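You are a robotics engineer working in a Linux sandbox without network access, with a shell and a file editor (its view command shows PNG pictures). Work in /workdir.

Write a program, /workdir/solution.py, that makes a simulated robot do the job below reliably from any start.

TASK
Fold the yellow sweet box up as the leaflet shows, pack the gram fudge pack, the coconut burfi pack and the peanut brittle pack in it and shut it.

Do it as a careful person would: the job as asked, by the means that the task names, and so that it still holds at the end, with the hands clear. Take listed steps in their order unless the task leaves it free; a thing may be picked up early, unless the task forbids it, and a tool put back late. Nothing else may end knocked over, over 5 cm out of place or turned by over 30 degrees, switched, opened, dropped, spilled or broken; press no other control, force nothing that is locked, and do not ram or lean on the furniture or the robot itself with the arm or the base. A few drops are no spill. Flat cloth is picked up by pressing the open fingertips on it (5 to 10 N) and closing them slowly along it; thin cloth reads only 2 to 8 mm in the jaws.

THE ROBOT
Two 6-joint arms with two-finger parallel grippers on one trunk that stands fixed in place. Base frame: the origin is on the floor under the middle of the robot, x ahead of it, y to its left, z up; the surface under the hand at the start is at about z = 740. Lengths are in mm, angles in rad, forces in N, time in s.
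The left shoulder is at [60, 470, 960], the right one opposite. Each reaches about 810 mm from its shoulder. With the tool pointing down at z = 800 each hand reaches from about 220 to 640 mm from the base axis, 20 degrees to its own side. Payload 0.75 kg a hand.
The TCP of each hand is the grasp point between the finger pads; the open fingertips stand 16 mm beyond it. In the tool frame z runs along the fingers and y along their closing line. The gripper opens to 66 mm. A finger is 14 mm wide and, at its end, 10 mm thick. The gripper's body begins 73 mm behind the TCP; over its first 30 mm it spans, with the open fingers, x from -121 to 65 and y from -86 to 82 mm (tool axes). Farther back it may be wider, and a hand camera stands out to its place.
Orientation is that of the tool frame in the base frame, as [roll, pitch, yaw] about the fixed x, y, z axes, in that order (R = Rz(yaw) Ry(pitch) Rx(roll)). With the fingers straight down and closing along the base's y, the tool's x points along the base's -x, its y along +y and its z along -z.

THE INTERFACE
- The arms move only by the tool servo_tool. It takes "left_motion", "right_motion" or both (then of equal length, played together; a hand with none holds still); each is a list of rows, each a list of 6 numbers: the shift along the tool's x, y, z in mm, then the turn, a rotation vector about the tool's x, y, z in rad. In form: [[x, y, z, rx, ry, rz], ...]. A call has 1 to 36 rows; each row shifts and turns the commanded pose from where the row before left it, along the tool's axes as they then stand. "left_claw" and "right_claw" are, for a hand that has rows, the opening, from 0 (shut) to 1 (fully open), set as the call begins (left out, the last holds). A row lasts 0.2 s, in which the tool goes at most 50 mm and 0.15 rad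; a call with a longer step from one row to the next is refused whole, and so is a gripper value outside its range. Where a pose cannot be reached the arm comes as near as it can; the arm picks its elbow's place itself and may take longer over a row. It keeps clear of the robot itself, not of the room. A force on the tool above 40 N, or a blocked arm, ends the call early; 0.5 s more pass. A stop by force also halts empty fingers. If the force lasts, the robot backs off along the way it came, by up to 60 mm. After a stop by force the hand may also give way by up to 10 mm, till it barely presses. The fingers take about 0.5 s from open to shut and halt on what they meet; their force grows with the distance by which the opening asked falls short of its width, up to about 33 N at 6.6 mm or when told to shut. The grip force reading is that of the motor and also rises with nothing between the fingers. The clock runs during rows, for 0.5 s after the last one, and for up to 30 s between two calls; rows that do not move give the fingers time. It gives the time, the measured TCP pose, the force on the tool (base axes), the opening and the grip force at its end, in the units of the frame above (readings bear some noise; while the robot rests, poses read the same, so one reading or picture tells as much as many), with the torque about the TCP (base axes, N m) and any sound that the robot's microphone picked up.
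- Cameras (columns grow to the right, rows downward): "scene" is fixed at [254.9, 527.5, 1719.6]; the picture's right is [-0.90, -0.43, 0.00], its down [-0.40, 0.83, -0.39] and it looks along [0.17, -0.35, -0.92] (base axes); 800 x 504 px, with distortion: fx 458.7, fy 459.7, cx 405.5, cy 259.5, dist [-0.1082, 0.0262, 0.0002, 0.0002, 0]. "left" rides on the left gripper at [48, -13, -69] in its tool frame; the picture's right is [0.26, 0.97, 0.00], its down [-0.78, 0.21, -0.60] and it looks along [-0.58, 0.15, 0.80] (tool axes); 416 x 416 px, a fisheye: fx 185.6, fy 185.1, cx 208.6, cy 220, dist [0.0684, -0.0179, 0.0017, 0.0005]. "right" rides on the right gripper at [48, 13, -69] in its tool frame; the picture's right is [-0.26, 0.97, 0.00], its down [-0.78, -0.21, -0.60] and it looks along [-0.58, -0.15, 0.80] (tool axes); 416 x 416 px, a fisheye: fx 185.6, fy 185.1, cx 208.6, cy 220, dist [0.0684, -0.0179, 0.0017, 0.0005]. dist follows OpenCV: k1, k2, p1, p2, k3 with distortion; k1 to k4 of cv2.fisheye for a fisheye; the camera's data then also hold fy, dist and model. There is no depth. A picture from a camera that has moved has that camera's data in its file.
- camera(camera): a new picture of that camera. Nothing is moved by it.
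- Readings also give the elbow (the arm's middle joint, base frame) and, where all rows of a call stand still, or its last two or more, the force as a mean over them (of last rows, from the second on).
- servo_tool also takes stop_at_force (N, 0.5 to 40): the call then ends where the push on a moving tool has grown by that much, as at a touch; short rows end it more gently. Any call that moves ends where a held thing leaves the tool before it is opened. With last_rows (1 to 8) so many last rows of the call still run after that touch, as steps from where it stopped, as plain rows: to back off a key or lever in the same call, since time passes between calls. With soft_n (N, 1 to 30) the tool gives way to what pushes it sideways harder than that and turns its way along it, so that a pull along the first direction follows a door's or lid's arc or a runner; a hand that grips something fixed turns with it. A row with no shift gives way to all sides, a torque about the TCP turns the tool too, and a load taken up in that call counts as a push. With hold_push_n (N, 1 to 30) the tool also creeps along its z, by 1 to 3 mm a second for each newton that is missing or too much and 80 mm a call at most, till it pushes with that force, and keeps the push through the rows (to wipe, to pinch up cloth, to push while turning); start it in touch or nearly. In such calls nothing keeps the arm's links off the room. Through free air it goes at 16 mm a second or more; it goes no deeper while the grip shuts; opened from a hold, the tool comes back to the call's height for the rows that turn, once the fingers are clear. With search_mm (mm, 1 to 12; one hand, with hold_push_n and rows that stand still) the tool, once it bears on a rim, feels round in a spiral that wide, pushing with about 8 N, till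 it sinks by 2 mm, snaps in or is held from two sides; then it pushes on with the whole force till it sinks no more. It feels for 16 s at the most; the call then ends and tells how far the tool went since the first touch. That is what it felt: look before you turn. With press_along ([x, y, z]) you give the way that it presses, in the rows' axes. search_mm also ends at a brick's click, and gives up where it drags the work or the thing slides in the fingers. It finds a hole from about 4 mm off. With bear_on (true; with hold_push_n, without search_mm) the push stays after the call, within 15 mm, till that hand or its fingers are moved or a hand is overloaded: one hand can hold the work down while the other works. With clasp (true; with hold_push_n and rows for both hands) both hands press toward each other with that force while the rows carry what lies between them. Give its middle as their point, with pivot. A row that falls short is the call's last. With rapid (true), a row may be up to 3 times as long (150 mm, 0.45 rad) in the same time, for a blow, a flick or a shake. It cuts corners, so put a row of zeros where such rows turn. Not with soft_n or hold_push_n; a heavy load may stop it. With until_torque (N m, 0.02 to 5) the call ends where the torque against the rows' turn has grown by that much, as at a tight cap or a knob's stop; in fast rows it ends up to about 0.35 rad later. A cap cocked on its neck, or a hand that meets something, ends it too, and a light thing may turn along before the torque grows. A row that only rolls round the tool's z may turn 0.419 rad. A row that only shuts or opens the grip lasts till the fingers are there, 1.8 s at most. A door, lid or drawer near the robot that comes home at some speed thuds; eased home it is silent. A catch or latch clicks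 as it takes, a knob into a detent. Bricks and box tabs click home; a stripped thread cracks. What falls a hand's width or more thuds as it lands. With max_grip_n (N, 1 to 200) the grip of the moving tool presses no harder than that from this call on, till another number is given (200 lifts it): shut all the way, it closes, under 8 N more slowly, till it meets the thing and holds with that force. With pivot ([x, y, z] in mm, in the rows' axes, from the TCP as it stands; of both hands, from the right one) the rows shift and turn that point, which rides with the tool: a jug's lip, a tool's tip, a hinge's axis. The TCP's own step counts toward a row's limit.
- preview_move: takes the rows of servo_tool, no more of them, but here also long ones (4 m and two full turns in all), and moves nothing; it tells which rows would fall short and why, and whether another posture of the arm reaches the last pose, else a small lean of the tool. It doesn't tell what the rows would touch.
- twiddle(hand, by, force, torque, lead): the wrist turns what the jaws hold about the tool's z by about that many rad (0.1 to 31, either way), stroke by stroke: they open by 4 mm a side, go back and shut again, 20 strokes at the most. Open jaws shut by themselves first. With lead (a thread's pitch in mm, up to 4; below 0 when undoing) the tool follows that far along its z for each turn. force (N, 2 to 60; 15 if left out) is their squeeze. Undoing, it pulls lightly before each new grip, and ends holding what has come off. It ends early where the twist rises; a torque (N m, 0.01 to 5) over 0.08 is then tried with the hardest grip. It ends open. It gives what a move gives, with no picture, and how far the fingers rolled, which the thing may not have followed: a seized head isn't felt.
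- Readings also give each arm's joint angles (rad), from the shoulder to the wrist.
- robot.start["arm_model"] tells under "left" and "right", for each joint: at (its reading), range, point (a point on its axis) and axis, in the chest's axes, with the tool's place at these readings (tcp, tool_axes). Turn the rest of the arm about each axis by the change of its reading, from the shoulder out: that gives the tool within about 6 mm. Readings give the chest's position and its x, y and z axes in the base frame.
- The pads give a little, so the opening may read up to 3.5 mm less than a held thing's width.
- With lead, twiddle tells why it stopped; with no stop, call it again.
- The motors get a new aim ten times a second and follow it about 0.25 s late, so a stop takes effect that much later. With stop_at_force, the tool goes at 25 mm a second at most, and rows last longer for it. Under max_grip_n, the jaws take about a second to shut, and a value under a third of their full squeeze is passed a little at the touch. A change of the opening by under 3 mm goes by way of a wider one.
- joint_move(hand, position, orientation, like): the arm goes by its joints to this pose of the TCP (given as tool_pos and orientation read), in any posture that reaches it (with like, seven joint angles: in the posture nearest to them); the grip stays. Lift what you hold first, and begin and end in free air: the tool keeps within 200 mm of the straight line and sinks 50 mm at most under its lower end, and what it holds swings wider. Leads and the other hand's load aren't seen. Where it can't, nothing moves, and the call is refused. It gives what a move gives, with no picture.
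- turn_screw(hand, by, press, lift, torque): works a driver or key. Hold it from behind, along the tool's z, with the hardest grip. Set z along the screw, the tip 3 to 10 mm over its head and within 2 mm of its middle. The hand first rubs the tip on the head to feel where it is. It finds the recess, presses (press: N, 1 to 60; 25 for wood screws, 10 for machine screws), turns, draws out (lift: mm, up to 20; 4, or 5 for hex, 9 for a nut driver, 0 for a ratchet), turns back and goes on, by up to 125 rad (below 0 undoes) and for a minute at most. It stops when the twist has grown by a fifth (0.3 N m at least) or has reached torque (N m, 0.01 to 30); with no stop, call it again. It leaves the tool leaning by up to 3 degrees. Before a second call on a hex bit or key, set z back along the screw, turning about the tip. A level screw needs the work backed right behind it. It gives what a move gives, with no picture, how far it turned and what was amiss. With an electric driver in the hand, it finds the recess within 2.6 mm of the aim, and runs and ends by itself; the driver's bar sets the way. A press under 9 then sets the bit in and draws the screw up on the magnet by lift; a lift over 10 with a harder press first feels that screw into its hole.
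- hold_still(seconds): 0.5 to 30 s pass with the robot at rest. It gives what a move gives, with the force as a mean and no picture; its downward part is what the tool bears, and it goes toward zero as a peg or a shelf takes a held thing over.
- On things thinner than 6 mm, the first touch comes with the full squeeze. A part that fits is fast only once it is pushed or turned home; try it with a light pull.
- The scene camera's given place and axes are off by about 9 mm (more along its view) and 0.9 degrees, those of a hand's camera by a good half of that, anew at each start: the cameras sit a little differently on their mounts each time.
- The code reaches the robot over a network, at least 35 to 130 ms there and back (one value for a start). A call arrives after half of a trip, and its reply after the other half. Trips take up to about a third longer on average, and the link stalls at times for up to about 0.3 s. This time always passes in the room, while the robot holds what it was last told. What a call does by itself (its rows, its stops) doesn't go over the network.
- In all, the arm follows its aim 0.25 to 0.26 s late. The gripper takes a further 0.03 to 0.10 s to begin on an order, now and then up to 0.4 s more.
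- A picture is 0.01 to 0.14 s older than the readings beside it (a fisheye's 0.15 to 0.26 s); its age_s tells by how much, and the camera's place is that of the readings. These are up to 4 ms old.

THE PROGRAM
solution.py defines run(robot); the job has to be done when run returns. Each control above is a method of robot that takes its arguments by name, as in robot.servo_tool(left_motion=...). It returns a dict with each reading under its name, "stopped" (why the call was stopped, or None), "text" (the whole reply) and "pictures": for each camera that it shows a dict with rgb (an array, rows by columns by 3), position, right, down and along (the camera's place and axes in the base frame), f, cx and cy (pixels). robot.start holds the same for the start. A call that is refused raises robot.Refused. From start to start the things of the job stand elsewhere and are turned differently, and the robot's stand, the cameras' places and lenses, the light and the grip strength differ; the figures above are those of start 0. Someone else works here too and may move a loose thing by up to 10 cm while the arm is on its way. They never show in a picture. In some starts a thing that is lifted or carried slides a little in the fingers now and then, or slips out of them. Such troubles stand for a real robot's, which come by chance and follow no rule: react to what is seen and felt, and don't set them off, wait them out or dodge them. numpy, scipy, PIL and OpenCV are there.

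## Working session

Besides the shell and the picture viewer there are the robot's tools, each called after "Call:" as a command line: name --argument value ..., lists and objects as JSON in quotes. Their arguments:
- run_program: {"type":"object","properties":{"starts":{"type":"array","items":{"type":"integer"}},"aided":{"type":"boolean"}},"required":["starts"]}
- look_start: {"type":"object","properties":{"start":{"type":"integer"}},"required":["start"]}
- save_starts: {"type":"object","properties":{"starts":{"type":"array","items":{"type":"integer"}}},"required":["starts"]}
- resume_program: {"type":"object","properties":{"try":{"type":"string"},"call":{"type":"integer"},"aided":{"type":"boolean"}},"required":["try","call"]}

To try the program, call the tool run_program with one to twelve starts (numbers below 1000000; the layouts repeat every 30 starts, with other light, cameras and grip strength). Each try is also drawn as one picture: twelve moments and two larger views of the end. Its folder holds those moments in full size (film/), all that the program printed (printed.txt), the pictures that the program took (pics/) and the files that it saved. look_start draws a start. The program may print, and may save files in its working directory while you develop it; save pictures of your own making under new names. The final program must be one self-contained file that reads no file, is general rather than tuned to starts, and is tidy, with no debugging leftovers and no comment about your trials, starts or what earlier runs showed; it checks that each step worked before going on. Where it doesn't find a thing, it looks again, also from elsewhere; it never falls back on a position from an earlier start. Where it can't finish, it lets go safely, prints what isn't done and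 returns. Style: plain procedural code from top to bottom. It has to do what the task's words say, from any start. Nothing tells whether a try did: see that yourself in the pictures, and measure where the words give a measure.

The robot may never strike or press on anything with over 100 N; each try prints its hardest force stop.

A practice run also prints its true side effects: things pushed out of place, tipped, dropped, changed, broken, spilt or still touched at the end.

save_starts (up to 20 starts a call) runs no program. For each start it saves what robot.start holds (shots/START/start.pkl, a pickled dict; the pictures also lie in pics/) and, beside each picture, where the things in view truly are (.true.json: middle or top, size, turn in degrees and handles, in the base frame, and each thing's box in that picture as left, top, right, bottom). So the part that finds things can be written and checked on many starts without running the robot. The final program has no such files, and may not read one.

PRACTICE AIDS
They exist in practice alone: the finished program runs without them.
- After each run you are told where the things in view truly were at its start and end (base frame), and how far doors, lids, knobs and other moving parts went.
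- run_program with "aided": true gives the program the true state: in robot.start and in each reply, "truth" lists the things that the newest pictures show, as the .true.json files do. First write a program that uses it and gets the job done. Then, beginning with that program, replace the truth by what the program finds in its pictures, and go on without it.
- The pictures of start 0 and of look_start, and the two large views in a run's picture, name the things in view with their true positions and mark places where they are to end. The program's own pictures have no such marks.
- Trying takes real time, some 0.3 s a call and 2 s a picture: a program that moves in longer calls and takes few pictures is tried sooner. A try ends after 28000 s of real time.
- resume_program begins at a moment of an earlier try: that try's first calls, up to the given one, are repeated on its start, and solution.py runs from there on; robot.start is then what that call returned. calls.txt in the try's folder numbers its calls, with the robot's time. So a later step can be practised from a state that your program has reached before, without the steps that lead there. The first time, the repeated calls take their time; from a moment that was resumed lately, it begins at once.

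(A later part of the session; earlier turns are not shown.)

```bash
cd /workdir; for s in 25 6 14 19; do echo "== $s"; grep -E "^[0-9]|STOP" runs/064_start$s/log.txt | cut -c1-170 | awk '/overfold_front/{f=1} f' | grep -vE "fold_in|carry" | head -32; done
```

```text
== 25
12 c324 t527 overfold_front_wall (459 319 -92) f=86 b=85 lbe=-35 rbe=-35 A 0.97 ERR 1 0 0
15 c375 t666 lift_flap (459 318 -92) f=74 b=83 lid=-3 lfe=89 lbe=89 rbe=-35 A 0.98 ERR 1 1 0
16 c395 t703 lift_flap (459 318 -93) f=74 b=84 lid=-4 li=22 lfe=89 lbe=89 rbe=-35 A 0.98 ERR 0 1 -0
17 c413 t755 raise_flap (459 317 -93) f=74 b=85 lid=-3 lo=47 li=33 lfe=89 lbe=89 rbe=-35 A 0.97 ERR 1 0 -0
18 c427 t780 nudge_front_wall (460 317 -93) f=86 b=85 lid=-4 lo=47 li=32 lfe=89 lbe=89 rbe=-34 A 0.96 ERR 1 0 -0
19 c449 t826 crease_wall_top (460 318 -93) f=85 b=85 lid=-4 lo=51 lt=36 li=34 lfe=91 lbe=90 rbe=-35 A 0.97 ERR 1 0 -0
  STOP 460 row 2 (left hand): the held thing left the tool;  fold_side>roll_side
  STOP 462 row 2 (left hand): the held thing left the tool;  fold_side>roll_side
  STOP 465 row 2 (left hand): the held thing left the tool;  fold_side>roll_side
20 c489 t891 roll_side (461 320 -92) f=85 b=84 lid=-4 lo=52 lt=53 li=55 lfe=91 lbe=89 rbe=-34 A 0.98 ERR 1 1 0 lt=53/37 li=55/72
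21 c503 t914 nudge_front_wall (461 320 -92) f=86 b=85 lid=-4 lo=52 lt=52 li=55 lfe=91 lbe=89 rbe=-34 A 0.98 ERR 1 1 0 lt=52/37 li=55/71
22 c526 t956 crease_wall_top (461 320 -92) f=86 b=87 lid=-5 lo=51 lt=32 li=77 lfe=97 lbe=93 rbe=-34 A 0.98 ERR 1 1 0 li=77/71 lfe=97/85
  STOP 536 row 2 (left hand): the held thing left the tool;  fold_side>roll_side
  STOP 539 row 2 (left hand): the held thing left the tool;  fold_side>roll_side
  STOP 540 row 3 (left hand): the held thing left the tool;  fold_side>roll_side>recover
23 c564 t1020 roll_side (462 319 -92) f=86 b=84 lid=-4 lo=52 lt=32 li=81 lfe=101 lbe=91 rbe=-32 A 0.98 ERR 1 0 -1 li=81/74 lfe=101/89
24 c577 t1042 nudge_front_wall (463 319 -92) f=86 b=85 lid=-5 lo=53 lt=32 li=79 lfe=101 lbe=90 lw=-3 rbe=-33 A 0.98 ERR 1 0 -1 li=79/74 lfe=101/89
25 c599 t1084 crease_wall_top (462 319 -92) f=86 b=86 lid=-5 lo=52 lt=36 li=75 lfe=99 lbe=90 lw=-3 rbe=-33 A 0.98 ERR 1 0 -1 lfe=99/85
  STOP 611 row 2 (left hand): the held thing left the tool;  fold_side>roll_side
26 c635 t1144 roll_side (463 320 -92) f=85 b=84 lid=-4 lo=53 lt=32 li=80 lfe=101 lbe=89 rbe=-33 A 0.98 ERR 1 1 -1 li=80/74 lfe=101/89
27 c650 t1167 nudge_front_wall (463 319 -92) f=86 b=84 lid=-5 lo=52 lt=31 li=82 lfe=101 lbe=88 rbe=-33 A 0.98 ERR 2 0 -1 li=82/74 lfe=101/89
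28 c673 t1208 crease_wall_top (463 320 -92) f=86 b=86 lid=-5 lo=52 lt=36 li=75 lfe=100 lbe=88 lw=-3 rbe=-33 A 0.98 ERR 2 0 -1 lfe=100/85
  STOP 683 row 2 (left hand): the held thing left the tool;  fold_side>roll_side
  STOP 686 row 2 (left hand): the held thing left the tool;  fold_side>roll_side
29 c710 t1271 roll_side (465 319 -92) f=84 b=84 lid=-4 lo=54 lt=35 li=74 lfe=102 lbe=87 lw=-3 rbe=-33 A 0.98 ERR 1 1 0 lfe=102/88
== 6
14 c392 t628 overfold_front_wall (455 245 -91) f=88 b=84 lid=-5 lbe=-32 lw=-3 rbe=-31 A 0.98 ERR 0 2 -0
17 c445 t772 lift_flap (453 244 -90) f=74 b=83 lid=-5 li=23 lfe=88 lbe=90 lw=-3 rbe=-31 A 0.98 ERR 0 2 0
18 c462 t824 raise_flap (455 243 -91) f=74 b=84 lid=-5 lo=46 li=33 lfe=87 lbe=89 rbe=-30 A 0.98 ERR 1 2 -0
19 c477 t852 nudge_front_wall (455 243 -91) f=87 b=84 lid=-5 lo=46 li=33 lfe=88 lbe=90 rbe=-30 A 0.97 ERR 1 3 -0
20 c500 t899 crease_wall_top (454 244 -90) f=73 b=79 lid=-6 lo=54 lt=36 lfe=89 lbe=89 lw=-3 rbe=-29 A 0.97 ERR 1 2 0 lt=36/6 li=1/30
  STOP 513 row 2 (left hand): the force on the tool passed its limit at 40 N  fold_side>roll_side
  STOP 515 row 10 (left hand): the force on the tool passed its limit at 40 N  fold_side>roll_side
  STOP 518 row 3 (left hand): the force on the tool passed its limit at 40 N  fold_side>roll_side
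21 c532 t965 roll_side (455 245 -91) f=83 b=83 lid=-5 lo=58 lt=45 li=55 lfe=99 lbe=90 lw=-3 rbe=-29 A 0.99 ERR -0 4 -0 lt=45/28 li=55/72 lfe=99/88
22 c545 t988 nudge_front_wall (455 246 -91) f=88 b=83 lid=-5 lo=58 lt=45 li=55 lfe=107 lbe=91 lw=-3 rbe=-28 A 0.98 ERR -0 4 -0 lt=45/28 li=55/72 lfe=107/88
23 c566 t1029 crease_wall_top (456 246 -91) f=88 b=86 lid=-6 lo=58 lt=41 li=59 lfe=109 lbe=91 lw=-4 rbe=-28 A 0.98 ERR 0 3 0 lt=41/28 li=59/72 lfe=109/88
24 c602 t1088 roll_side (455 248 -91) f=85 b=86 lid=-6 lo=58 lt=43 li=63 lfe=113 lbe=91 lw=-4 rbe=-28 A 0.99 ERR 1 3 -0 lt=43/33 li=63/74 lfe=113/88
25 c617 t1111 nudge_front_wall (454 247 -91) f=88 b=86 lid=-7 lo=59 lt=16 li=90 lfe=112 lbe=91 lw=-4 rbe=-29 A 0.98 ERR 0 2 -0 lt=16/33 li=90/74 lfe=112/88
26 c638 t1151 crease_wall_top (454 247 -91) f=88 b=89 lid=-8 lo=60 lt=19 li=88 lfe=112 lbe=91 lw=-4 rbe=-30 A 0.97 ERR 1 3 -0 lt=19/34 li=88/74 lfe=112/86
  STOP 651 row 2 (left hand): the held thing left the tool;  fold_side>roll_side
  STOP 666 row 1 (left hand): the force on the tool passed its limit at 40 N  fold_side>roll_side>set_grip
27 c676 t1213 roll_side (423 268 -87) f=87 b=88 lid=-9 lo=59 lt=4 li=101 lfe=104 lbe=90 rbe=-30 A 0.98 ERR 1 1 1 lt=4/32 li=101/74 lfe=104/88
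28 c698 t1256 crease_wall_top (424 270 -88) f=88 b=88 lid=-7 lo=59 lt=36 li=70 lfe=106 lbe=91 lw=-3 rbe=-29 A 0.98 ERR 0 3 -0 lfe=106/86
29 c733 t1315 roll_side (424 271 -87) f=86 b=88 lid=-8 lo=59 lt=43 li=64 lfe=107 lbe=91 lw=-4 rbe=-27 A 0.98 ERR 1 5 -0 lt=43/33 li=64/74 lfe=107/88
== 14
12 c324 t564 overfold_front_wall (489 238 -95) f=88 b=85 lfe=-4 lbe=-35 rfe=-7 rbe=-35 A 0.98 ERR 1 1 -0
13 c356 t611 slide_toward (477 244 -91) f=87 b=85 lfe=-4 lbe=-35 rfe=-7 rbe=-35 A 0.99 ERR 0 0 0
14 c385 t650 slide_toward (471 245 -90) f=87 b=85 lfe=-5 lbe=-35 rfe=-7 rbe=-35 A 0.99 ERR 1 1 -0
15 c400 t670 hold_box (471 243 -90) f=86 b=86 lid=-4 lbe=-34 rbe=-35 A 0.98 ERR 2 0 -0
18 c452 t815 lift_flap (470 239 -90) f=74 b=84 lid=-4 li=4 lfe=90 lbe=91 rfe=-6 rbe=-35 A 0.99 ERR 1 1 -1
19 c473 t856 lift_flap (471 238 -90) f=74 b=84 lid=-4 li=24 lfe=90 lbe=91 rfe=-5 rbe=-35 A 0.99 ERR 2 1 0
20 c490 t911 raise_flap (473 237 -91) f=74 b=87 lid=-4 lo=48 li=31 lfe=89 lbe=91 rfe=-6 rbe=-35 A 0.98 ERR 2 0 -0
21 c503 t936 nudge_front_wall (473 237 -91) f=88 b=87 lid=-5 lo=48 li=31 lfe=89 lbe=92 rfe=-6 rbe=-34 A 0.98 ERR 2 0 0
22 c526 t982 crease_wall_top (471 238 -90) f=86 b=87 lid=-5 lo=52 lt=36 li=37 lfe=90 lbe=91 rfe=-5 rbe=-34 A 0.99 ERR 2 1 0 lt=36/42 li=37/30
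  STOP 538 row 2 (left hand): the held thing left the tool;  fold_side>roll_side
  STOP 541 row 2 (left hand): the held thing left the tool;  fold_side>roll_side
23 c562 t1045 roll_side (475 239 -91) f=85 b=87 lid=-5 lo=89 lt=82 li=98 lfe=94 lbe=93 rfe=-4 rbe=-34 A 0.99 ERR 3 0 -0
24 c579 t1077 seat_side (471 239 -90) f=86 b=87 lid=-5 lo=89 lt=90 li=90 lfe=94 lbe=94 rfe=-4 rbe=-34 A 0.99 ERR 1 1 0
27 c634 t1202 hold_box (359 204 65) f=86 b=90 lid=-11 lw=76 rfe=-4 rbe=-39 A 0.99 ERR -0 2 -0 lid=-11/-4 lw=76/92
30 c683 t1338 lift_flap (362 192 62) f=86 b=89 lw=86 ri=29 rfe=99 rbe=93 A 0.99 ERR 1 1 -1 lw=86/92
31 c700 t1389 raise_flap (362 192 62) f=86 b=89 lw=87 ro=38 ri=41 rfe=98 rbe=93 A 0.99 ERR 1 1 -0 ri=41/34
32 c723 t1436 crease_wall_top (362 191 62) f=86 b=88 lw=87 ro=49 rt=36 ri=35 rfe=93 rbe=92 A 0.99 ERR 1 1 -0
  STOP 732 row 2 (left hand): the held thing left the tool;  fold_side>roll_side
  STOP 734 row 2 (left hand): the held thing left the tool;  fold_side>roll_side
33 c760 t1500 roll_side (362 191 62) f=86 b=89 lw=87 ro=51 rt=48 ri=58 rfe=93 rbe=93 A 0.99 ERR 1 1 -1 rt=48/33 ri=58/73
34 c777 t1524 hold_box (358 193 65) f=86 b=89 lid=-3 lw=86 ro=54 rt=12 ri=91 rfe=92 rbe=93 A 0.99 ERR -0 1 -1 lw=86/91 rt=12/33 ri=91/72
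35 c798 t1563 crease_wall_top (359 193 65) f=87 b=89 lw=86 ro=52 rt=36 ri=67 rfe=91 rbe=90 A 0.99 ERR 2 2 -0
  STOP 808 row 2 (left hand): the held thing left the tool;  fold_side>roll_side
36 c834 t1623 roll_side (358 189 64) f=86 b=89 lw=86 ro=52 rt=40 ri=67 rfe=93 rbe=90 A 0.99 ERR 1 2 -1 rt=40/34 ri=67/74
37 c856 t1665 crease_wall_top (358 188 64) f=86 b=88 lw=85 ro=49 rt=41 ri=64 rfe=94 rbe=93 A 0.99 ERR 1 2 -1 lw=85/91 rt=41/32 ri=64/74 rfe=94/84
38 c892 t1729 roll_side (358 184 63) f=86 b=88 lw=86 ro=52 rt=38 ri=69 rfe=97 rbe=96 A 0.99 ERR 1 1 0 rfe=97/88
39 c915 t1771 crease_wall_top (358 184 63) f=86 b=88 lw=85 ro=49 rt=36 ri=70 rfe=91 rbe=92 A 0.99 ERR 1 2 -1 lw=85/91 rfe=91/84
  STOP 941 row 2 (left hand): the force on the tool passed its limit at 40 N  fold_side>roll_side
40 c953 t1832 roll_side (357 182 62) f=86 b=88 lw=85 ro=52 rt=38 ri=69 rfe=98 rbe=95 A 0.99 ERR 0 1 -0 lw=85/91 rfe=98/88
== 19
10 c268 t475 overfold_front_wall (453 245 -91) f=88 b=86 lfe=-10 lbe=-36 rfe=-11 rbe=-36 A 0.98 ERR 0 -0 -0
13 c321 t623 lift_flap (465 242 -94) f=72 b=86 lo=3 li=23 lfe=97 lbe=94 rfe=-10 rbe=-35 A 0.98 ERR 1 -0 0 li=23/28
14 c340 t677 raise_flap (466 242 -94) f=75 b=86 lo=48 li=33 lfe=97 lbe=93 rfe=-10 rbe=-36 A 0.98 ERR 1 0 -0
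15 c355 t702 nudge_front_wall (465 242 -94) f=89 b=86 lo=48 li=33 lfe=97 lbe=93 rfe=-10 rbe=-35 A 0.97 ERR 1 0 0
16 c378 t750 crease_wall_top (464 242 -94) f=89 b=86 lid=-3 lo=50 lt=36 li=41 lfe=97 lbe=94 rfe=-11 rbe=-35 A 0.98 ERR 1 -1 0 lt=36/44 li=41/32
  STOP 389 row 2 (left hand): the held thing left the tool;  fold_side>roll_side
  STOP 391 row 2 (left hand): the held thing left the tool;  fold_side>roll_side
17 c411 t810 roll_side (467 241 -94) f=89 b=88 lid=-4 lo=89 lt=82 li=105 lfe=95 lbe=94 rfe=-10 rbe=-35 A 0.98 ERR -0 -0 0 li=105/96 lfe=95/90
18 c427 t842 seat_side (465 242 -94) f=89 b=89 lid=-5 lo=89 lt=90 li=96 lfe=96 lbe=96 rfe=-11 rbe=-34 A 0.98 ERR 1 -1 0 li=96/86 lfe=96/90 lbe=96/90
21 c481 t974 hold_box (358 205 65) f=89 b=88 lid=-3 lw=81 rfe=-8 rbe=-37 A 0.99 ERR -0 0 0 lw=81/90
24 c532 t1111 lift_flap (361 200 63) f=86 b=87 lw=82 ri=26 rfe=98 rbe=89 A 0.98 ERR 1 0 1 lw=82/89
25 c549 t1161 raise_flap (361 200 63) f=86 b=87 lw=83 ro=41 ri=30 rfe=99 rbe=89 A 0.98 ERR 0 0 0 lw=83/89
26 c572 t1207 crease_wall_top (360 200 64) f=86 b=87 lw=83 ro=50 rt=35 ri=34 rfe=93 rbe=90 A 0.98 ERR 0 1 -0 lt=90/96 lw=83/89 ri=34/40
27 c609 t1267 roll_side (360 196 63) f=86 b=87 lw=81 ro=52 rt=28 ri=79 rfe=96 rbe=95 A 0.98 ERR 0 1 0 lt=90/96 lw=81/89 ri=79/73 rfe=96/88
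28 c630 t1308 crease_wall_top (360 196 63) f=87 b=87 lw=81 ro=50 rt=36 ri=69 rfe=91 rbe=92 A 0.98 ERR 0 1 1 lt=90/96 lw=81/89 rfe=91/85
29 c666 t1368 roll_side (359 194 63) f=86 b=88 lid=-3 lw=80 ro=52 rt=42 ri=65 rfe=95 rbe=95 A 0.98 ERR 1 1 -0 lw=80/89 rt=42/33 ri=65/74 rfe=95/88
30 c688 t1412 crease_wall_top (358 194 64) f=86 b=87 lw=81 ro=47 rt=36 ri=71 rfe=93 rbe=88 A 0.98 ERR 1 0 -0 lw=81/89 rfe=93/84
31 c706 t1442 hold_box (355 196 66) f=86 b=90 lid=-7 lw=76 ro=50 rt=10 ri=94 rfe=92 rbe=89 A 0.98 ERR 0 0 0 lt=90/96 lw=76/89 rt=10/32 ri=94/73 rfe=92/84
  STOP 720 row 2 (left hand): the held thing left the tool;  fold_side>roll_side
32 c744 t1503 roll_side (356 193 66) f=86 b=91 lid=-9 lw=74 ro=51 rt=68 ri=37 rfe=97 rbe=89 A 0.98 ERR 1 2 -0 lid=-9/-3 lw=74/89 rt=68/33 ri=37/74 rfe=97/88
33 c767 t1545 crease_wall_top (355 193 66) f=87 b=91 lid=-10 lw=74 ro=50 rt=36 ri=70 rfe=94 rbe=86 A 0.98 ERR 1 2 -0 lid=-10/-3 lw=74/89 rfe=94/84
  STOP 779 row 2 (left hand): the held thing left the tool;  fold_side>roll_side
34 c805 t1607 roll_side (356 190 65) f=86 b=91 lid=-10 lw=74 ro=52 rt=55 ri=56 rfe=98 rbe=86 A 0.98 ERR 0 2 0 lid=-10/-3 lw=74/89 rt=55/37 ri=56/74 rfe=98/88
```

```bash
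cd /workdir; for s in 25 14 19 17; do echo "== $s"; grep crease_wall_top runs/064_start$s/trace.txt | grep -v observe | head -26 | sed -E 's/  */ /g; s/\[ /[/g; s/ \]/]/g; s/ [a-z_>]*>([a-z_]*) / \1 /; s/\.0,/,/g; s/\.0\]/]/g; s/(lfe|lbe|rfe|rbe|lw|rw|lid)=[-0-9]* //g; s/\|.*//' | cut -c1-150; done
```

```text
== 25
428 l swing 25 tip [-222.5 -27.6 131.9] miss [-0.7 -2.2 -1.8] F [5.5 -6.5 1.4] g 0.0 lo=48 li=30 
429 l crease_wall_top 4 tip [-173.9 -26. 63.1] miss [-2.2 -0.6 -0.8] F [-1.2 2. 4.3] g 0.0 lo=48 li=30 
430 l settle 1 tip [-171.4 -25.5 62.3] miss [0.5 -0.1 -1.4] F [-4.7 7.4 -6.2] g 0.0 lo=48 li=30 
431 l settle 1 tip [-171.9 -25. 64.7] miss [0. 0.4 1.] F [-4.4 8.1 -4.9] g 0.0 lo=48 li=30 
432 l crease_wall_top 24 tip [-99.3 -24.4 88.7] miss [-1.9 0.7 3.] F [-2.2 9.5 -3.8] g 0.0 lo=90 lt=4 li=34 
433 l press 3 tip [-89.4 -28. 86.1] miss [7.9 -2.7 0.5] F [-3.3 1.9 4.7] g 0.0 f=85 lo=92 lt=12 li=52 
434 l crease_wall_top 3 tip [-85.7 -30.1 82.5] miss [7.8 -4.6 0.3] F [-4.9 -8.7 9.6] g 0.0 f=85 lo=92 lt=22 li=61 
435 l press 3 tip [-84.2 -29.8 82.2] miss [9.3 -4.3 -0.1] F [-1.8 7.2 10.6] g 0.0 f=85 lo=92 lt=25 li=60 
436 l crease_wall_top 3 tip [-82.3 -29.8 79.7] miss [9. -4.5 -0.7] F [-4.9 -4.3 8.2] g 0.0 f=85 lo=92 lt=45 li=50 
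437 l press 2 tip [-81.8 -30. 79.2] miss [9.5 -4.6 -1.2] F [-3.3 5. 11.5] g 0.0 f=84 lo=92 lt=49 li=48 
438 l crease_wall_top 1 tip [-80.6 -30.9 77.5] miss [9.4 -5.5 -0.8] F [-2. 3.2 13.5] g 0.0 f=84 lo=92 lt=61 li=43 
440 l press 4 tip [-88.9 -27.6 81.1] miss [1.2 -2.4 2.8] F [1. -0.7 -3.7] g 0.0 f=84 lo=85 lt=55 li=38 
441 l crease_wall_top 3 tip [-89.6 -29.1 148.4] miss [0.6 -3.9 0.1] F [-0.7 -0.4 -7.] g 0.0 lo=52 lt=36 li=32 
504 l swing 25 tip [-200.9 -28.2 132.6] miss [-0.8 -2.9 -1.1] F [6.5 -8.1 0.7] g 0.1 lo=53 lt=37 li=71 
505 l crease_wall_top 4 tip [-152.8 -25.5 64.4] miss [-2.7 -0.2 0.7] F [-2. 2.1 3.9] g 0.1 lo=53 lt=37 li=71 
506 l settle 1 tip [-150. -26.8 62.2] miss [0.1 -1.4 -1.5] F [3.3 -7.5 2.4] g 0.1 lo=53 lt=37 li=71 
507 l settle 1 tip [-148.9 -26. 64.7] miss [1.2 -0.6 1.1] F [-0.8 -0.9 -6.4] g 0.1 lo=53 lt=37 li=71 
508 l settle 1 tip [-149.4 -24.3 64.6] miss [0.7 1. 0.9] F [1.6 -3.6 3.8] g 0.1 lo=53 lt=37 li=71 
509 l crease_wall_top 13 tip [-96.3 -23.2 89.1] miss [0.9 2.1 3.5] F [-0.6 9. -4.1] g 0.1 f=85 lo=53 lt=37 li=71 
510 l press 3 tip [-83.8 -29.5 85.3] miss [13.3 -3.8 -0.2] F [-0.1 1.4 3.7] g 0.1 f=85 lo=54 lt=37 li=73 
511 l crease_wall_top 3 tip [-80. -30.5 80.3] miss [13.3 -4.8 -1.9] F [-0.6 -7.8 6.7] g 0.1 f=85 lo=55 lt=38 li=77 
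512 l press 3 tip [-79.3 -30.6 79.5] miss [14.1 -4.9 -2.7] F [1.4 2.5 11.] g 0.1 f=85 lo=55 lt=37 li=78 
513 l crease_wall_top 3 tip [-76. -30.6 78.7] miss [15.3 -5. -1.6] F [0.5 -11. 11.5] g 0.1 f=85 lo=58 lt=36 li=79 
514 l press 2 tip [-75.6 -30.5 78.4] miss [15.7 -4.9 -1.9] F [2.5 0.5 12.2] g 0.1 f=85 lo=58 lt=36 li=79 
515 l crease_wall_top 1 tip [-75.1 -30.5 78.3] miss [14.8 -4.9 0.1] F [0.1 -3.8 14.1] g 0.1 f=85 lo=59 lt=35 li=80 
517 l press 4 tip [-88.1 -24.6 80.2] miss [2.1 0.7 1.9] F [-0.1 -1.3 -5.2] g 0.1 f=85 lo=53 lt=35 li=81 
== 14
504 l swing 28 tip [-220.7 -24.4 133.9] miss [0.3 1. -0.7] F [0.6 2.4 4.7] g 0.0 lo=48 li=30 
505 l crease_wall_top 4 tip [-169.7 -24.7 66.] miss [1.2 0.8 1.3] F [-1.3 2.4 3.7] g 0.0 lo=48 li=30 
506 l settle 1 tip [-169.6 -25.8 64.] miss [1.3 -0.3 -0.7] F [-0.1 1.4 4.7] g 0.0 lo=48 li=30 
507 l settle 1 tip [-171.2 -24.5 65.6] miss [-0.2 0.8 1.] F [-2. 7.9 -6.3] g 0.0 lo=48 li=30 
508 l settle 1 tip [-172.5 -24.7 63.7] miss [-1.4 0.6 -0.9] F [-0.3 -2.6 4.6] g 0.0 lo=48 li=30 
509 l crease_wall_top 24 tip [-99.7 -24.7 86.3] miss [-2.4 0.6 0.7] F [-3. -8.1 3.7] g 0.0 f=87 lo=90 lt=6 li=40 
510 l press 3 tip [-91.2 -28.9 84.2] miss [6. -3.4 -1.3] F [-4.7 4.6 6.9] g 0.0 f=87 lo=91 lt=17 li=57 
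511 l crease_wall_top 3 tip [-87.5 -29.3 82.1] miss [5.9 -3.8 -0.1] F [-8.2 -7.7 7.8] g 0.0 f=87 lo=91 lt=36 li=50 
512 l press 3 tip [-86.9 -29.9 81.7] miss [6.5 -4.4 -0.6] F [-4.1 3.2 10.6] g 0.0 f=86 lo=91 lt=40 li=49 
513 l crease_wall_top 3 tip [-84.9 -29.7 79.2] miss [6.4 -4.2 -1.2] F [-8.1 -3.1 9.3] g 0.0 f=86 lo=91 lt=61 li=41 
514 l press 2 tip [-84.5 -30.9 77.9] miss [6.8 -5.3 -2.4] F [-4.1 4.2 11.3] g 0.0 f=86 lo=92 lt=70 li=37 
515 l crease_wall_top 1 tip [-84.2 -31. 77.5] miss [5.9 -5.4 -0.7] F [-8.5 -2.7 14.6] g 0.0 f=86 lo=92 lt=73 li=32 
517 l press 4 tip [-89.9 -26.4 80.1] miss [0.2 -1. 1.9] F [0. -0.2 -4.4] g 0.0 f=86 lo=82 lt=62 li=35 
518 l crease_wall_top 3 tip [-90.5 -27. 146.2] miss [-0.3 -1.5 -2.1] F [-0.4 -0.5 -6.8] g 0.0 lo=52 lt=42 li=30 
701 l swing 22 tip [231.9 -13. 123.7] miss [1.6 -0.9 1.9] F [7.4 -11.4 -2.1] g 0.0 f=85 b=90 lo=90 lt=95 li=84 ri=34 
702 l crease_wall_top 4 tip [181.7 -13.2 54.2] miss [1.3 -1. 2.5] F [2. -2.5 2.7] g 0.0 f=85 lo=90 lt=95 li=84 ro=39 ri=34 
703 l settle 1 tip [178.3 -11.2 50.5] miss [-1.9 0.8 -1.3] F [-5.3 10.6 2.4] g 0.0 f=85 lo=90 lt=95 li=84 ro=39 ri=34 
704 l settle 1 tip [178.9 -11. 50.2] miss [-1.4 0.9 -1.5] F [-1.7 1.8 -5.6] g 0.0 f=85 lo=90 lt=95 li=84 ro=39 ri=34 
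705 l settle 1 tip [180.7 -13.1 52.6] miss [0.3 -1.1 1.] F [0.8 -2.6 -5.1] g 0.0 f=85 lo=90 lt=95 li=84 ro=39 ri=34 
706 l crease_wall_top 24 tip [99.3 -14.8 87.3] miss [2.3 -2.6 4.] F [3. -10.4 -1.] g 0.0 f=85 lo=90 lt=95 li=84 ro=90 ri=35 
707 l press 3 tip [86.3 -13. 84.6] miss [-10.3 -1. 1.2] F [4.2 -3.6 5.8] g 0.0 f=85 lo=90 lt=95 li=84 ro=90 rt=13 ri=58 
708 l crease_wall_top 3 tip [80.9 -13.6 82.5] miss [-12.2 -1.5 2.5] F [3.4 -11.7 -0.5] g 0.0 f=85 lo=90 lt=95 li=84 ro=90 rt=16 ri=66 
709 l press 3 tip [80.3 -13.7 81.8] miss [-12.9 -1.5 1.8] F [0.8 -3.6 10.2] g 0.0 f=85 lo=90 lt=95 li=84 ro=90 rt=15 ri=71 
710 l crease_wall_top 3 tip [79.3 -12.9 79.2] miss [-12. -0.8 1.1] F [4.4 3.8 9.7] g 0.0 f=85 lo=90 lt=95 li=84 ro=90 rt=21 ri=74 
711 l press 2 tip [78.8 -13.5 78.3] miss [-12.4 -1.3 0.2] F [2.6 -5.3 12.3] g 0.0 f=85 lo=90 lt=95 li=84 ro=90 rt=27 ri=74 
712 l crease_wall_top 1 tip [77.8 -13.2 75.9] miss [-12.2 -1.1 -0.1] F [2.9 -6.9 10.8] g 0.0 f=85 lo=90 lt=95 li=84 ro=90 rt=46 ri=71 
== 19
356 l swing 27 tip [-218. -25.8 131.5] miss [2.9 -0.4 -3.] F [3.4 -6.5 0.6] g 0.0 lo=48 li=31 
357 l crease_wall_top 4 tip [-166.5 -24.6 64.2] miss [4.5 0.7 -0.3] F [-2.4 3.2 5.2] g 0.0 lo=48 li=31 
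358 l settle 1 tip [-168.3 -26.6 62.6] miss [2.7 -1.1 -1.8] F [1.9 -1.6 -6.7] g 0.0 lo=48 li=31 
359 l settle 1 tip [-172.3 -24.4 65.] miss [-1.2 0.8 0.6] F [1.1 -1. -6.5] g 0.0 lo=48 li=31 
360 l settle 1 tip [-170.8 -25.1 64.5] miss [0.2 0.3 0.1] F [3.4 -8.6 1.8] g 0.0 lo=48 li=31 
361 l crease_wall_top 24 tip [-100.2 -21.2 90.2] miss [-2.8 4. 4.5] F [-2.8 -6.1 0.4] g 0.0 f=88 lo=90 li=33 
362 l press 3 tip [-91.4 -25.9 85.9] miss [5.9 -0.4 0.3] F [-3.4 -0.7 4.2] g 0.0 f=88 lo=90 lt=12 li=58 
363 l crease_wall_top 3 tip [-88.5 -26.6 83.2] miss [5. -1.2 1.] F [-8. -10.3 7.1] g 0.0 f=88 lo=91 lt=26 li=59 
364 l press 3 tip [-88.2 -26.7 82.9] miss [5.5 -1.3 0.7] F [-3.3 6.3 11.3] g 0.0 f=88 lo=91 lt=28 li=58 
365 l crease_wall_top 3 tip [-86.1 -26.7 80.8] miss [5.4 -1.4 0.4] F [-7.1 -7.3 8.3] g 0.0 f=88 lo=91 lt=46 li=50 
366 l press 2 tip [-85.3 -27.4 80.2] miss [6.2 -1.9 -0.1] F [-2.7 5.2 10.7] g 0.0 f=88 lo=91 lt=51 li=47 
367 l crease_wall_top 1 tip [-84.1 -27.5 78.2] miss [6.1 -2.1 -0.] F [-3.7 1.6 12.6] g 0.0 f=88 lo=91 lt=69 li=39 
369 l press 4 tip [-91.8 -21. 82.3] miss [-1.4 4.1 4.] F [-0.1 -2. -5.6] g 0.0 f=88 lo=78 lt=60 li=35 
370 l crease_wall_top 3 tip [-93.7 -22.9 150.8] miss [-3.3 2.2 2.5] F [0.4 -1.3 -6.8] g 0.0 lo=51 lt=44 li=32 
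550 l swing 22 tip [229.7 -11.7 130.] miss [1.5 0.6 5.1] F [8.3 -12.3 -3.7] g 0.2 f=85 b=88 lo=90 lt=96 li=84 ri=31 
551 l crease_wall_top 4 tip [180.1 -12.8 60.9] miss [1.9 -0.6 5.9] F [2.3 -3. 3.5] g 0.2 f=85 lo=90 lt=96 li=84 ro=39 ri=31 
552 l settle 1 tip [177.2 -13.3 55.2] miss [-1. -1.2 0.3] F [-0.5 2.5 3.9] g 0.2 f=85 lo=90 lt=96 li=84 ro=39 ri=31 
553 l settle 1 tip [176.7 -9.9 52.8] miss [-1.5 2. -2.1] F [-5.2 10.4 1.9] g 0.2 f=85 lo=90 lt=96 li=84 ro=39 ri=31 
554 l settle 1 tip [176.9 -10.9 54.7] miss [-1.4 1. -0.2] F [0.5 0.4 -4.8] g 0.2 f=85 lo=90 lt=96 li=84 ro=39 ri=31 
555 l crease_wall_top 24 tip [99.1 -16.4 87.4] miss [2.1 -4.1 4.1] F [2.8 -9.1 -1.8] g 0.2 f=85 lo=90 lt=96 li=84 ro=90 rt=3 ri=34 
556 l press 3 tip [85.6 -14.6 84.3] miss [-11. -2.6 0.9] F [3.5 1.1 4.1] g 0.2 f=85 lo=90 lt=96 li=84 ro=90 rt=14 ri=60 
557 l crease_wall_top 3 tip [79.4 -15.7 83.4] miss [-13.7 -3.5 3.4] F [2.9 -12. -0.2] g 0.2 f=85 lo=90 lt=96 li=84 ro=90 rt=17 ri=64 
558 l press 3 tip [78.8 -15.2 82.1] miss [-14.4 -3. 2.1] F [0.9 -2.4 7.9] g 0.2 f=85 lo=90 lt=96 li=84 ro=90 rt=17 ri=68 
559 l crease_wall_top 3 tip [78. -14.3 79.3] miss [-13.1 -2.2 1.2] F [3.4 3. 8.7] g 0.2 f=85 lo=90 lt=96 li=84 ro=90 rt=25 ri=71 
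560 l press 2 tip [77. -14.3 77.2] miss [-14.2 -2.2 -1.] F [2.6 -8.3 11.] g 0.2 f=85 lo=90 lt=96 li=84 ro=90 rt=36 ri=71 
561 l crease_wall_top 1 tip [76. -14. 75.7] miss [-13.9 -1.8 -0.3] F [2.8 -4.1 9.2] g 0.2 f=85 lo=90 lt=96 li=84 ro=90 rt=46 ri=71 
== 17
356 l swing 24 tip [-213.3 -22.9 132.6] miss [7.1 2.6 -2.8] F [7.9 -8.2 1.1] g 0.1 lo=47 li=29 
357 l crease_wall_top 4 tip [-164.4 -22.2 65.1] miss [6.1 3.2 -0.3] F [-2.5 2.1 2.4] g 0.1 lo=47 li=29 
358 l settle 1 tip [-166.5 -24.3 63.8] miss [4.1 1.1 -1.5] F [-4.3 9. -7.4] g 0.1 lo=47 li=29 
359 l settle 1 tip [-170.8 -25.5 64.9] miss [-0.1 -0.1 -0.3] F [-5.8 8.9 -6.2] g 0.1 lo=47 li=29 
360 l crease_wall_top 24 tip [-100.6 -24.3 88.1] miss [-3.3 0.9 2.5] F [-3.8 8.8 -2.3] g 0.1 f=88 lo=90 lt=3 li=31 
361 l press 3 tip [-92.7 -26.1 85.6] miss [4.6 -0.7 0.] F [-5.5 2.6 4.6] g 0.1 f=88 lo=91 lt=14 li=51 
362 l crease_wall_top 3 tip [-87.9 -26.9 83.8] miss [5.6 -1.5 1.5] F [-5.7 8.1 -1.1] g 0.1 f=88 lo=91 lt=23 li=56 
363 l press 3 tip [-86.7 -28.1 83.4] miss [6.8 -2.6 1.1] F [-1.3 -2.4 8.3] g 0.1 f=88 lo=91 lt=28 li=56 
364 l crease_wall_top 3 tip [-84. -28.3 79.9] miss [7.4 -2.8 -0.4] F [-4.2 0.7 12.2] g 0.1 f=88 lo=91 lt=54 li=45 
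365 l press 2 tip [-83.7 -28.8 79.1] miss [7.7 -3.3 -1.2] F [-2.3 4.5 12.] g 0.1 f=88 lo=91 lt=61 li=40 
366 l crease_wall_top 1 tip [-82.9 -29. 78.2] miss [7.1 -3.5 0.] F [-3.2 0.6 13.3] g 0.1 f=88 lo=91 lt=68 li=38 
368 l press 4 tip [-92.3 -25.3 80.5] miss [-2. -0. 2.2] F [-0.2 0.6 -4.8] g 0.1 f=88 lo=80 lt=64 li=33 
369 l crease_wall_top 3 tip [-93.9 -25.7 147.8] miss [-3.6 -0.5 -0.5] F [-0. 0.5 -7.4] g 0.1 lo=51 lt=45 li=30 
547 l swing 22 tip [216.1 -15.6 134.9] miss [-2.9 -3.8 1.2] F [8.6 -12.6 -2.9] g 0.1 f=85 b=91 lo=90 lt=96 li=84 ri=30 
548 l crease_wall_top 4 tip [168.2 -16.1 67.5] miss [-0.9 -4.2 3.8] F [2.6 -1.3 4.1] g 0.1 f=85 lo=90 lt=96 li=84 ro=46 ri=30 
549 l settle 1 tip [166.2 -11.3 60.9] miss [-2.9 0.6 -2.7] F [6.1 -11.7 -3.9] g 0.1 f=85 lo=90 lt=96 li=84 ro=46 ri=30 
550 l settle 1 tip [169.2 -11.3 63.2] miss [0.1 0.8 -0.4] F [5.9 -11.8 -5.2] g 0.1 f=85 lo=90 lt=96 li=84 ro=46 ri=30 
551 l crease_wall_top 24 tip [100.6 -11. 84.9] miss [3.7 1.2 1.6] F [4. -11.5 -2.] g 0.1 f=85 lo=90 lt=96 li=84 ro=90 rt=4 ri=35 
552 l press 3 tip [88. -9.6 83.5] miss [-8.6 2.5 0.1] F [5.3 -2.4 6.7] g 0.1 f=85 lo=90 lt=96 li=84 ro=90 rt=18 ri=59 
553 l crease_wall_top 3 tip [83.2 -9.5 82.8] miss [-9.8 2.6 2.7] F [5.5 -8.9 1.9] g 0.1 f=85 lo=90 lt=96 li=84 ro=91 rt=26 ri=56 
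554 l press 3 tip [82. -9.4 81.9] miss [-11.1 2.8 1.8] F [3.1 -3.3 13.2] g 0.1 f=85 lo=90 lt=96 li=84 ro=90 rt=30 ri=56 
555 l crease_wall_top 3 tip [80. -9.4 78.3] miss [-11.1 2.8 0.2] F [4.4 2.6 10.2] g 0.1 f=85 lo=90 lt=96 li=84 ro=91 rt=56 ri=45 
556 l press 2 tip [77.8 -8.1 75.6] miss [-13.2 3.9 -2.5] F [2.2 -4.3 10.3] g 0.1 f=85 lo=90 lt=96 li=84 ro=90 rt=75 ri=44 
557 l crease_wall_top 1 tip [77.6 -8. 74.9] miss [-12.2 4.1 -1.1] F [3. -4.3 13.6] g 0.1 f=85 lo=90 lt=96 li=84 ro=90 rt=75 ri=44 
559 l press 4 tip [90.9 -7.4 76.4] miss [0.7 4.6 0.4] F [0.1 0.2 -3.1] g 0.1 f=86 lo=90 lt=96 li=84 ro=75 rt=70 ri=39 
560 l crease_wall_top 3 tip [92.5 -8.1 142.5] miss [2.3 3.9 -3.5] F [0.4 0.6 -6.8] g 0.1 f=86 b=91 lo=90 lt=96 li=84 rt=47 ri=31 
```

```bash
cd /workdir; f() { ./tr $1 $2 $3 400 | sed -E 's/(lfe|lbe|rfe|rbe|lw|rw|lid|b)=[-0-9]* //g; s/\|.*//' | cut -c1-140; }; echo 13; f 064_start13 418 436; echo 16; f 064_start16 440 460; echo 19; f 064_start19 780 798; echo 6; f 064_start6 478 492
```

```text
13
418 l recover 6 tip [-87.8 -35.4 26.] miss [0.1 -3.5 -0.8] F [-2.6 3.6 3.1] g 20.5 f=84 lo=90 lt=81 li=86 
418 r recover 6 tip [220.2 2. 5.8] miss [5.9 1.7 -0.] F [-3.5 1.1 19.1] g 65.7 f=84 lo=90 lt=81 li=86 
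419 l roll_side 8 tip [-93.4 -35.7 26.4] miss [0.9 -3.8 -1.4] F [3.7 -3. -0.7] g 7.6 f=84 lo=90 lt=71 li=110 
420 l set_grip 6 tip [-93.4 -35.6 26.4] miss [0.9 -3.7 -1.4] F [4. -2.4 -0.7] g 7.3 f=84 lo=90 lt=71 li=110 
421 l press 4 tip [-93.5 -36.7 26.2] miss [0.8 -4.6 -1.6] F [-0.2 11.3 11.4] g 7.2 f=84 lo=90 lt=70 li=110 
422 l roll_side 2 tip [-93.3 -36.6 26.] miss [1. -4.6 0.3] F [-1.7 3.3 18.] g 7.2 f=84 lo=90 lt=70 li=110 
423 l press 3 tip [-93.2 -36.8 26.] miss [1.1 -4.7 0.3] F [-2.4 8.7 17.2] g 7.2 f=84 lo=90 lt=70 li=110 
424 l roll_side 1 tip [-93.3 -36.8 25.9] miss [1. -4.8 2.2] F [-2.7 10. 23.9] g 7.2 f=84 lo=90 lt=71 li=110 
425 l press 3 tip [-93.2 -36.9 25.9] miss [1.1 -4.8 2.2] F [-3.7 9.1 24.1] g 7.2 f=84 lo=90 lt=71 li=109 
426 l roll_side 1 tip [-93.2 -36.9 25.9] miss [1.1 -4.8 4.2] F [-2.1 6.5 26.7] g 7.2 f=84 lo=90 lt=71 li=109 
427 l press 2 tip [-93.2 -37. 25.9] miss [1.1 -4.9 4.2] F [-2.6 5.2 28.2] g 7.2 f=84 lo=90 lt=72 li=108 
428 l roll_side 2 tip [-93.2 -36.9 25.7] miss [1.1 -4.9 7.] F [-1.9 0.7 34.] g 7.3 f=84 lo=90 lt=72 li=108 
429 l press 2 tip [-93.2 -36.9 25.6] miss [1.1 -4.9 6.9] F [-2.3 -0.2 33.9] g 7.3 f=84 lo=90 lt=73 li=107 
430 l roll_side 2 tip [-93.2 -39.1 18.8] miss [1. -7. 4.1] F [-3.2 6. 29.3] g 8.5 f=84 lo=90 lt=83 li=97 
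431 l press 7 tip [-93.7 -36.1 19.] miss [0.7 -4.2 4.2] F [-1.4 -5.8 1.3] g 8.1 f=84 lo=90 lt=83 li=97 
432 l set_grip 3 tip [-94.8 -31.4 24.3] miss [-0.4 0.2 9.4] F [-0.3 -3.7 1.] g 36.2 f=86 lo=90 lt=82 li=97 
433 l roll_side 4 tip [-91.9 -67.3 109.8] miss [0.8 -2.8 0.5] F [-1. 7.7 -4.4] g 36.2 f=85 lo=90 lt=82 li=97 
16
440 l roll_side 2 tip [-85.5 -30.1 37.1] miss [-1.2 1.6 7.9] F [-3.2 -9.6 3.7] g 24.7 f=82 lo=90 lt=70 li=87 
441 l roll_side 2 tip [-90.1 -29.1 35.4] miss [-2.4 2.6 8.5] F [-1.1 -6.1 3.9] g 20.1 f=83 lo=89 lt=72 li=95 
442 l roll_side 8 tip [-94.3 -29.5 36.5] miss [-0.2 2.1 8.6] F [7. 9.3 -6.4] g 7.2 f=83 lo=90 lt=70 li=110 ro=-4 
443 l set_grip 6 tip [-94.4 -29.7 36.6] miss [-0.3 1.9 8.7] F [6. 8.2 -7.1] g 7.2 f=83 lo=90 lt=70 li=110 ro=-4 
444 l press 4 tip [-94.9 -30.7 35.2] miss [-0.8 1. 7.3] F [4.7 3.4 8.9] g 7.2 f=83 lo=90 lt=70 li=110 ro=-3 
445 l roll_side 2 tip [-94.4 -30.7 34.8] miss [-0.2 1. 8.9] F [1. -9.9 17.2] g 7.2 f=83 lo=90 lt=70 li=110 
446 l press 3 tip [-94.4 -30.8 34.8] miss [-0.2 0.9 8.9] F [3.3 1.4 19.5] g 7.2 f=83 lo=90 lt=70 li=110 
447 l roll_side 1 tip [-94.4 -30.7 34.7] miss [-0.2 1. 10.8] F [3.1 -2.5 25.1] g 7.2 f=83 lo=90 lt=70 li=110 
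448 l press 3 tip [-94.6 -30.8 34.6] miss [-0.4 0.9 10.7] F [1.7 2.1 23.4] g 7.4 f=83 lo=90 lt=70 li=110 
449 l roll_side 1 tip [-94.3 -30.7 34.5] miss [-0.1 1. 12.6] F [4.7 -1.7 32.1] g 7.4 f=83 lo=90 lt=70 li=110 
450 l press 2 tip [-94.6 -30.7 34.3] miss [-0.4 1. 12.4] F [1. -1.2 27.5] g 7.4 f=83 lo=90 lt=71 li=109 
451 l roll_side 2 tip [-94.6 -30.7 34.3] miss [-0.4 1. 15.4] F [2.5 -4.4 35.8] g 7.4 f=83 lo=90 lt=72 li=108 
452 l press 2 tip [-94.5 -30.5 34.2] miss [-0.3 1.1 15.3] F [1.8 -3.1 35.] g 7.4 f=83 lo=90 lt=73 li=107 
453 l roll_side 2 tip [-94.7 -31.7 27.5] miss [-0.4 0. 12.7] F [1.5 5.4 -0.5] g 7.8 f=84 lo=90 lt=79 li=101 
454 r recover 6 tip [219.7 5.4 5.8] miss [7.1 -1.1 0.2] F [8.9 -6.7 21.5] g 66.1 f=84 lo=90 lt=79 li=102 
455 l press 2 tip [-94.8 -32.5 28.1] miss [-0.1 -0.7 0.6] F [-0.9 1.1 -0.9] g 7.8 f=84 lo=90 lt=79 li=102 
456 l set_grip 3 tip [-94.9 -32.7 28.3] miss [-0.2 -0.9 0.8] F [0.8 1.5 -6.5] g 35.7 f=84 lo=90 lt=78 li=102 
457 l roll_side 4 tip [-92.8 -63.5 127.7] miss [0.5 2. 6.] F [2.1 6.9 -2.7] g 35.7 f=84 lo=90 lt=78 li=102 
19
780 l recover 6 tip [81.2 -13.2 44.8] miss [-3. -1. 5.1] F [4.3 -2.5 4.9] g 24.8 f=85 lo=90 lt=95 li=84 ro=90 rt=44 ri=106 
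780 r recover 6 tip [-57.3 -28.6 74.3] miss [-2.7 0.1 -0.6] F [-11.2 5.6 26.1] g 66.0 f=85 lo=90 lt=95 li=84 ro=90 rt=44 ri=106 
781 l roll_side 2 tip [81.1 -11.3 30.2] miss [-3.3 0.8 1.1] F [5.2 9.3 4.5] g 24.2 f=85 lo=90 lt=95 li=84 ro=90 rt=47 ri=113 
782 l roll_side 2 tip [84.9 -9.9 27.2] miss [-2.9 2.1 0.4] F [0.3 7.5 2.5] g 20.3 f=85 lo=90 lt=95 li=84 ro=90 rt=49 ri=118 
783 l roll_side 8 tip [88.8 -10.4 27.3] miss [-5.6 1.6 -0.5] F [-5. -8.3 -9.2] g 7.0 f=85 lo=90 lt=95 li=84 ro=90 rt=56 ri=123 
784 l set_grip 6 tip [88.7 -10.2 27.6] miss [-5.6 1.8 -0.2] F [-5.2 -5.8 -10.4] g 7.4 f=85 lo=90 lt=95 li=84 ro=90 rt=57 ri=122 
785 l press 4 tip [89.4 -9.7 27.2] miss [-5. 2.3 -0.6] F [-4.2 2.7 9.1] g 7.4 f=85 lo=90 lt=95 li=84 ro=90 rt=58 ri=122 
786 l roll_side 2 tip [89.6 -9.8 27.] miss [-4.6 2.2 1.2] F [-0.6 6.3 14.] g 7.4 f=85 lo=90 lt=95 li=84 ro=90 rt=58 ri=121 
787 l press 3 tip [89.3 -9.8 25.] miss [-4.9 2.2 -0.8] F [-1.8 -4.5 16.6] g 7.4 f=85 lo=90 lt=95 li=84 ro=90 rt=59 ri=121 
788 l roll_side 1 tip [89.3 -9.6 23.1] miss [-4.9 2.4 -0.7] F [-1.1 -4.9 17.] g 7.8 f=85 lo=90 lt=95 li=84 ro=90 rt=59 ri=121 
789 l press 3 tip [89.5 -9.4 21.5] miss [-4.7 2.6 -2.3] F [-1.4 -6. 17.] g 7.8 f=85 lo=90 lt=95 li=84 ro=90 rt=59 ri=121 
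790 l roll_side 1 tip [89.5 -9.3 20.9] miss [-4.7 2.7 -0.9] F [-0.6 -8.5 19.4] g 7.7 f=85 lo=90 lt=95 li=84 ro=90 rt=59 ri=121 
791 l press 2 tip [89.5 -9.3 20.8] miss [-4.7 2.7 -1.] F [-1.1 -4.7 21.6] g 7.7 f=85 lo=90 lt=95 li=84 ro=90 rt=59 ri=121 
792 l roll_side 2 tip [89.4 -8.3 17.7] miss [-4.8 3.6 -1.1] F [-4. -5.1 13.3] g 8.0 f=85 lo=90 lt=95 li=84 ro=90 rt=69 ri=111 
793 l press 2 tip [89.4 -7.4 14.] miss [-4.8 4.5 -4.8] F [-1.8 -9.6 14.] g 8.0 f=85 lo=90 lt=95 li=84 ro=90 rt=69 ri=111 
794 l roll_side 2 tip [89.6 -6.5 9.6] miss [-4.7 5.3 -5.2] F [-1. -6.6 16.2] g 7.8 f=85 lo=90 lt=95 li=84 ro=90 rt=69 ri=111 
795 l press 7 tip [89.6 -7.7 11.3] miss [-4.7 4. -3.5] F [-1.2 -0.4 -8.5] g 7.7 f=85 lo=90 lt=95 li=84 ro=90 rt=68 ri=112 
796 l set_grip 3 tip [89.8 -11.7 16.7] miss [-4.6 0.4 1.9] F [-1.5 -2.5 -5.6] g 35.9 f=85 lo=90 lt=95 li=84 ro=90 rt=57 ri=110 
797 l roll_side 4 tip [89.6 -10. 113.6] miss [-3. 2. -1.1] F [0. 1.9 -6.8] g 35.8 f=85 lo=90 lt=95 li=84 rt=37 ri=74 
6
478 l swing 28 tip [-220.5 -27.2 135.2] miss [2.5 -1.7 2.4] F [0.2 2.5 4.6] g 0.2 lo=47 li=30 
479 l crease_wall_top 4 tip [-170.2 -26.1 66.1] miss [2.8 -0.7 3.4] F [-1.6 1.3 3.4] g 0.2 lo=47 li=30 
480 l settle 1 tip [-171.9 -25.8 62.5] miss [1.2 -0.4 -0.2] F [1.9 -4.6 3.4] g 0.2 lo=47 li=30 
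481 l settle 1 tip [-173.7 -26. 61.3] miss [-0.5 -0.6 -1.3] F [2.5 -6.7 3.8] g 0.2 lo=47 li=30 
482 l settle 1 tip [-173.4 -26. 62.1] miss [-0.3 -0.6 -0.6] F [2.5 -7.2 3.8] g 0.2 lo=47 li=30 
483 l crease_wall_top 24 tip [-99.8 -23.7 86.7] miss [-2.4 1.6 1.2] F [-3.1 -8.6 4.6] g 0.2 f=86 lo=90 lt=3 li=34 
484 l press 3 tip [-93.6 -27.1 84.3] miss [3.6 -1.6 -1.2] F [-5.7 2.9 5.8] g 0.2 f=86 lo=92 lt=11 li=46 
485 l crease_wall_top 3 tip [-85.6 -27.7 82.4] miss [7.9 -2.3 0.1] F [-5.5 -8. 4.9] g 0.2 f=78 lo=97 lt=14 li=52 
486 l press 3 tip [-85.6 -27.9 82.1] miss [7.9 -2.3 -0.2] F [-2.4 1.7 10.2] g 0.2 f=78 lo=97 lt=13 li=54 
487 l crease_wall_top 3 tip [-81.2 -28. 81.4] miss [10. -2.6 1.] F [-4.4 -4.8 10.4] g 0.2 f=76 lo=100 lt=15 li=57 
488 l press 2 tip [-80.5 -28.1 81.3] miss [10.8 -2.6 1.] F [1.1 8.3 14.1] g 0.2 f=76 lo=100 lt=15 li=57 
489 l crease_wall_top 1 tip [-78.6 -28.1 80.5] miss [11.3 -2.7 2.3] F [0.1 -2.3 16.7] g 0.2 f=75 lo=101 lt=16 li=57 
491 l press 4 tip [-88.2 -22.6 83.6] miss [2. 2.6 5.3] F [1.4 -0.5 -0.9] g 0.2 f=72 lo=96 lt=15 li=54 
492 l crease_wall_top 3 tip [-91.4 -23.7 148.1] miss [-1.1 1.7 -0.1] F [0.8 -0.2 -6.9] g 0.2 lo=67 lt=6 li=30 
```

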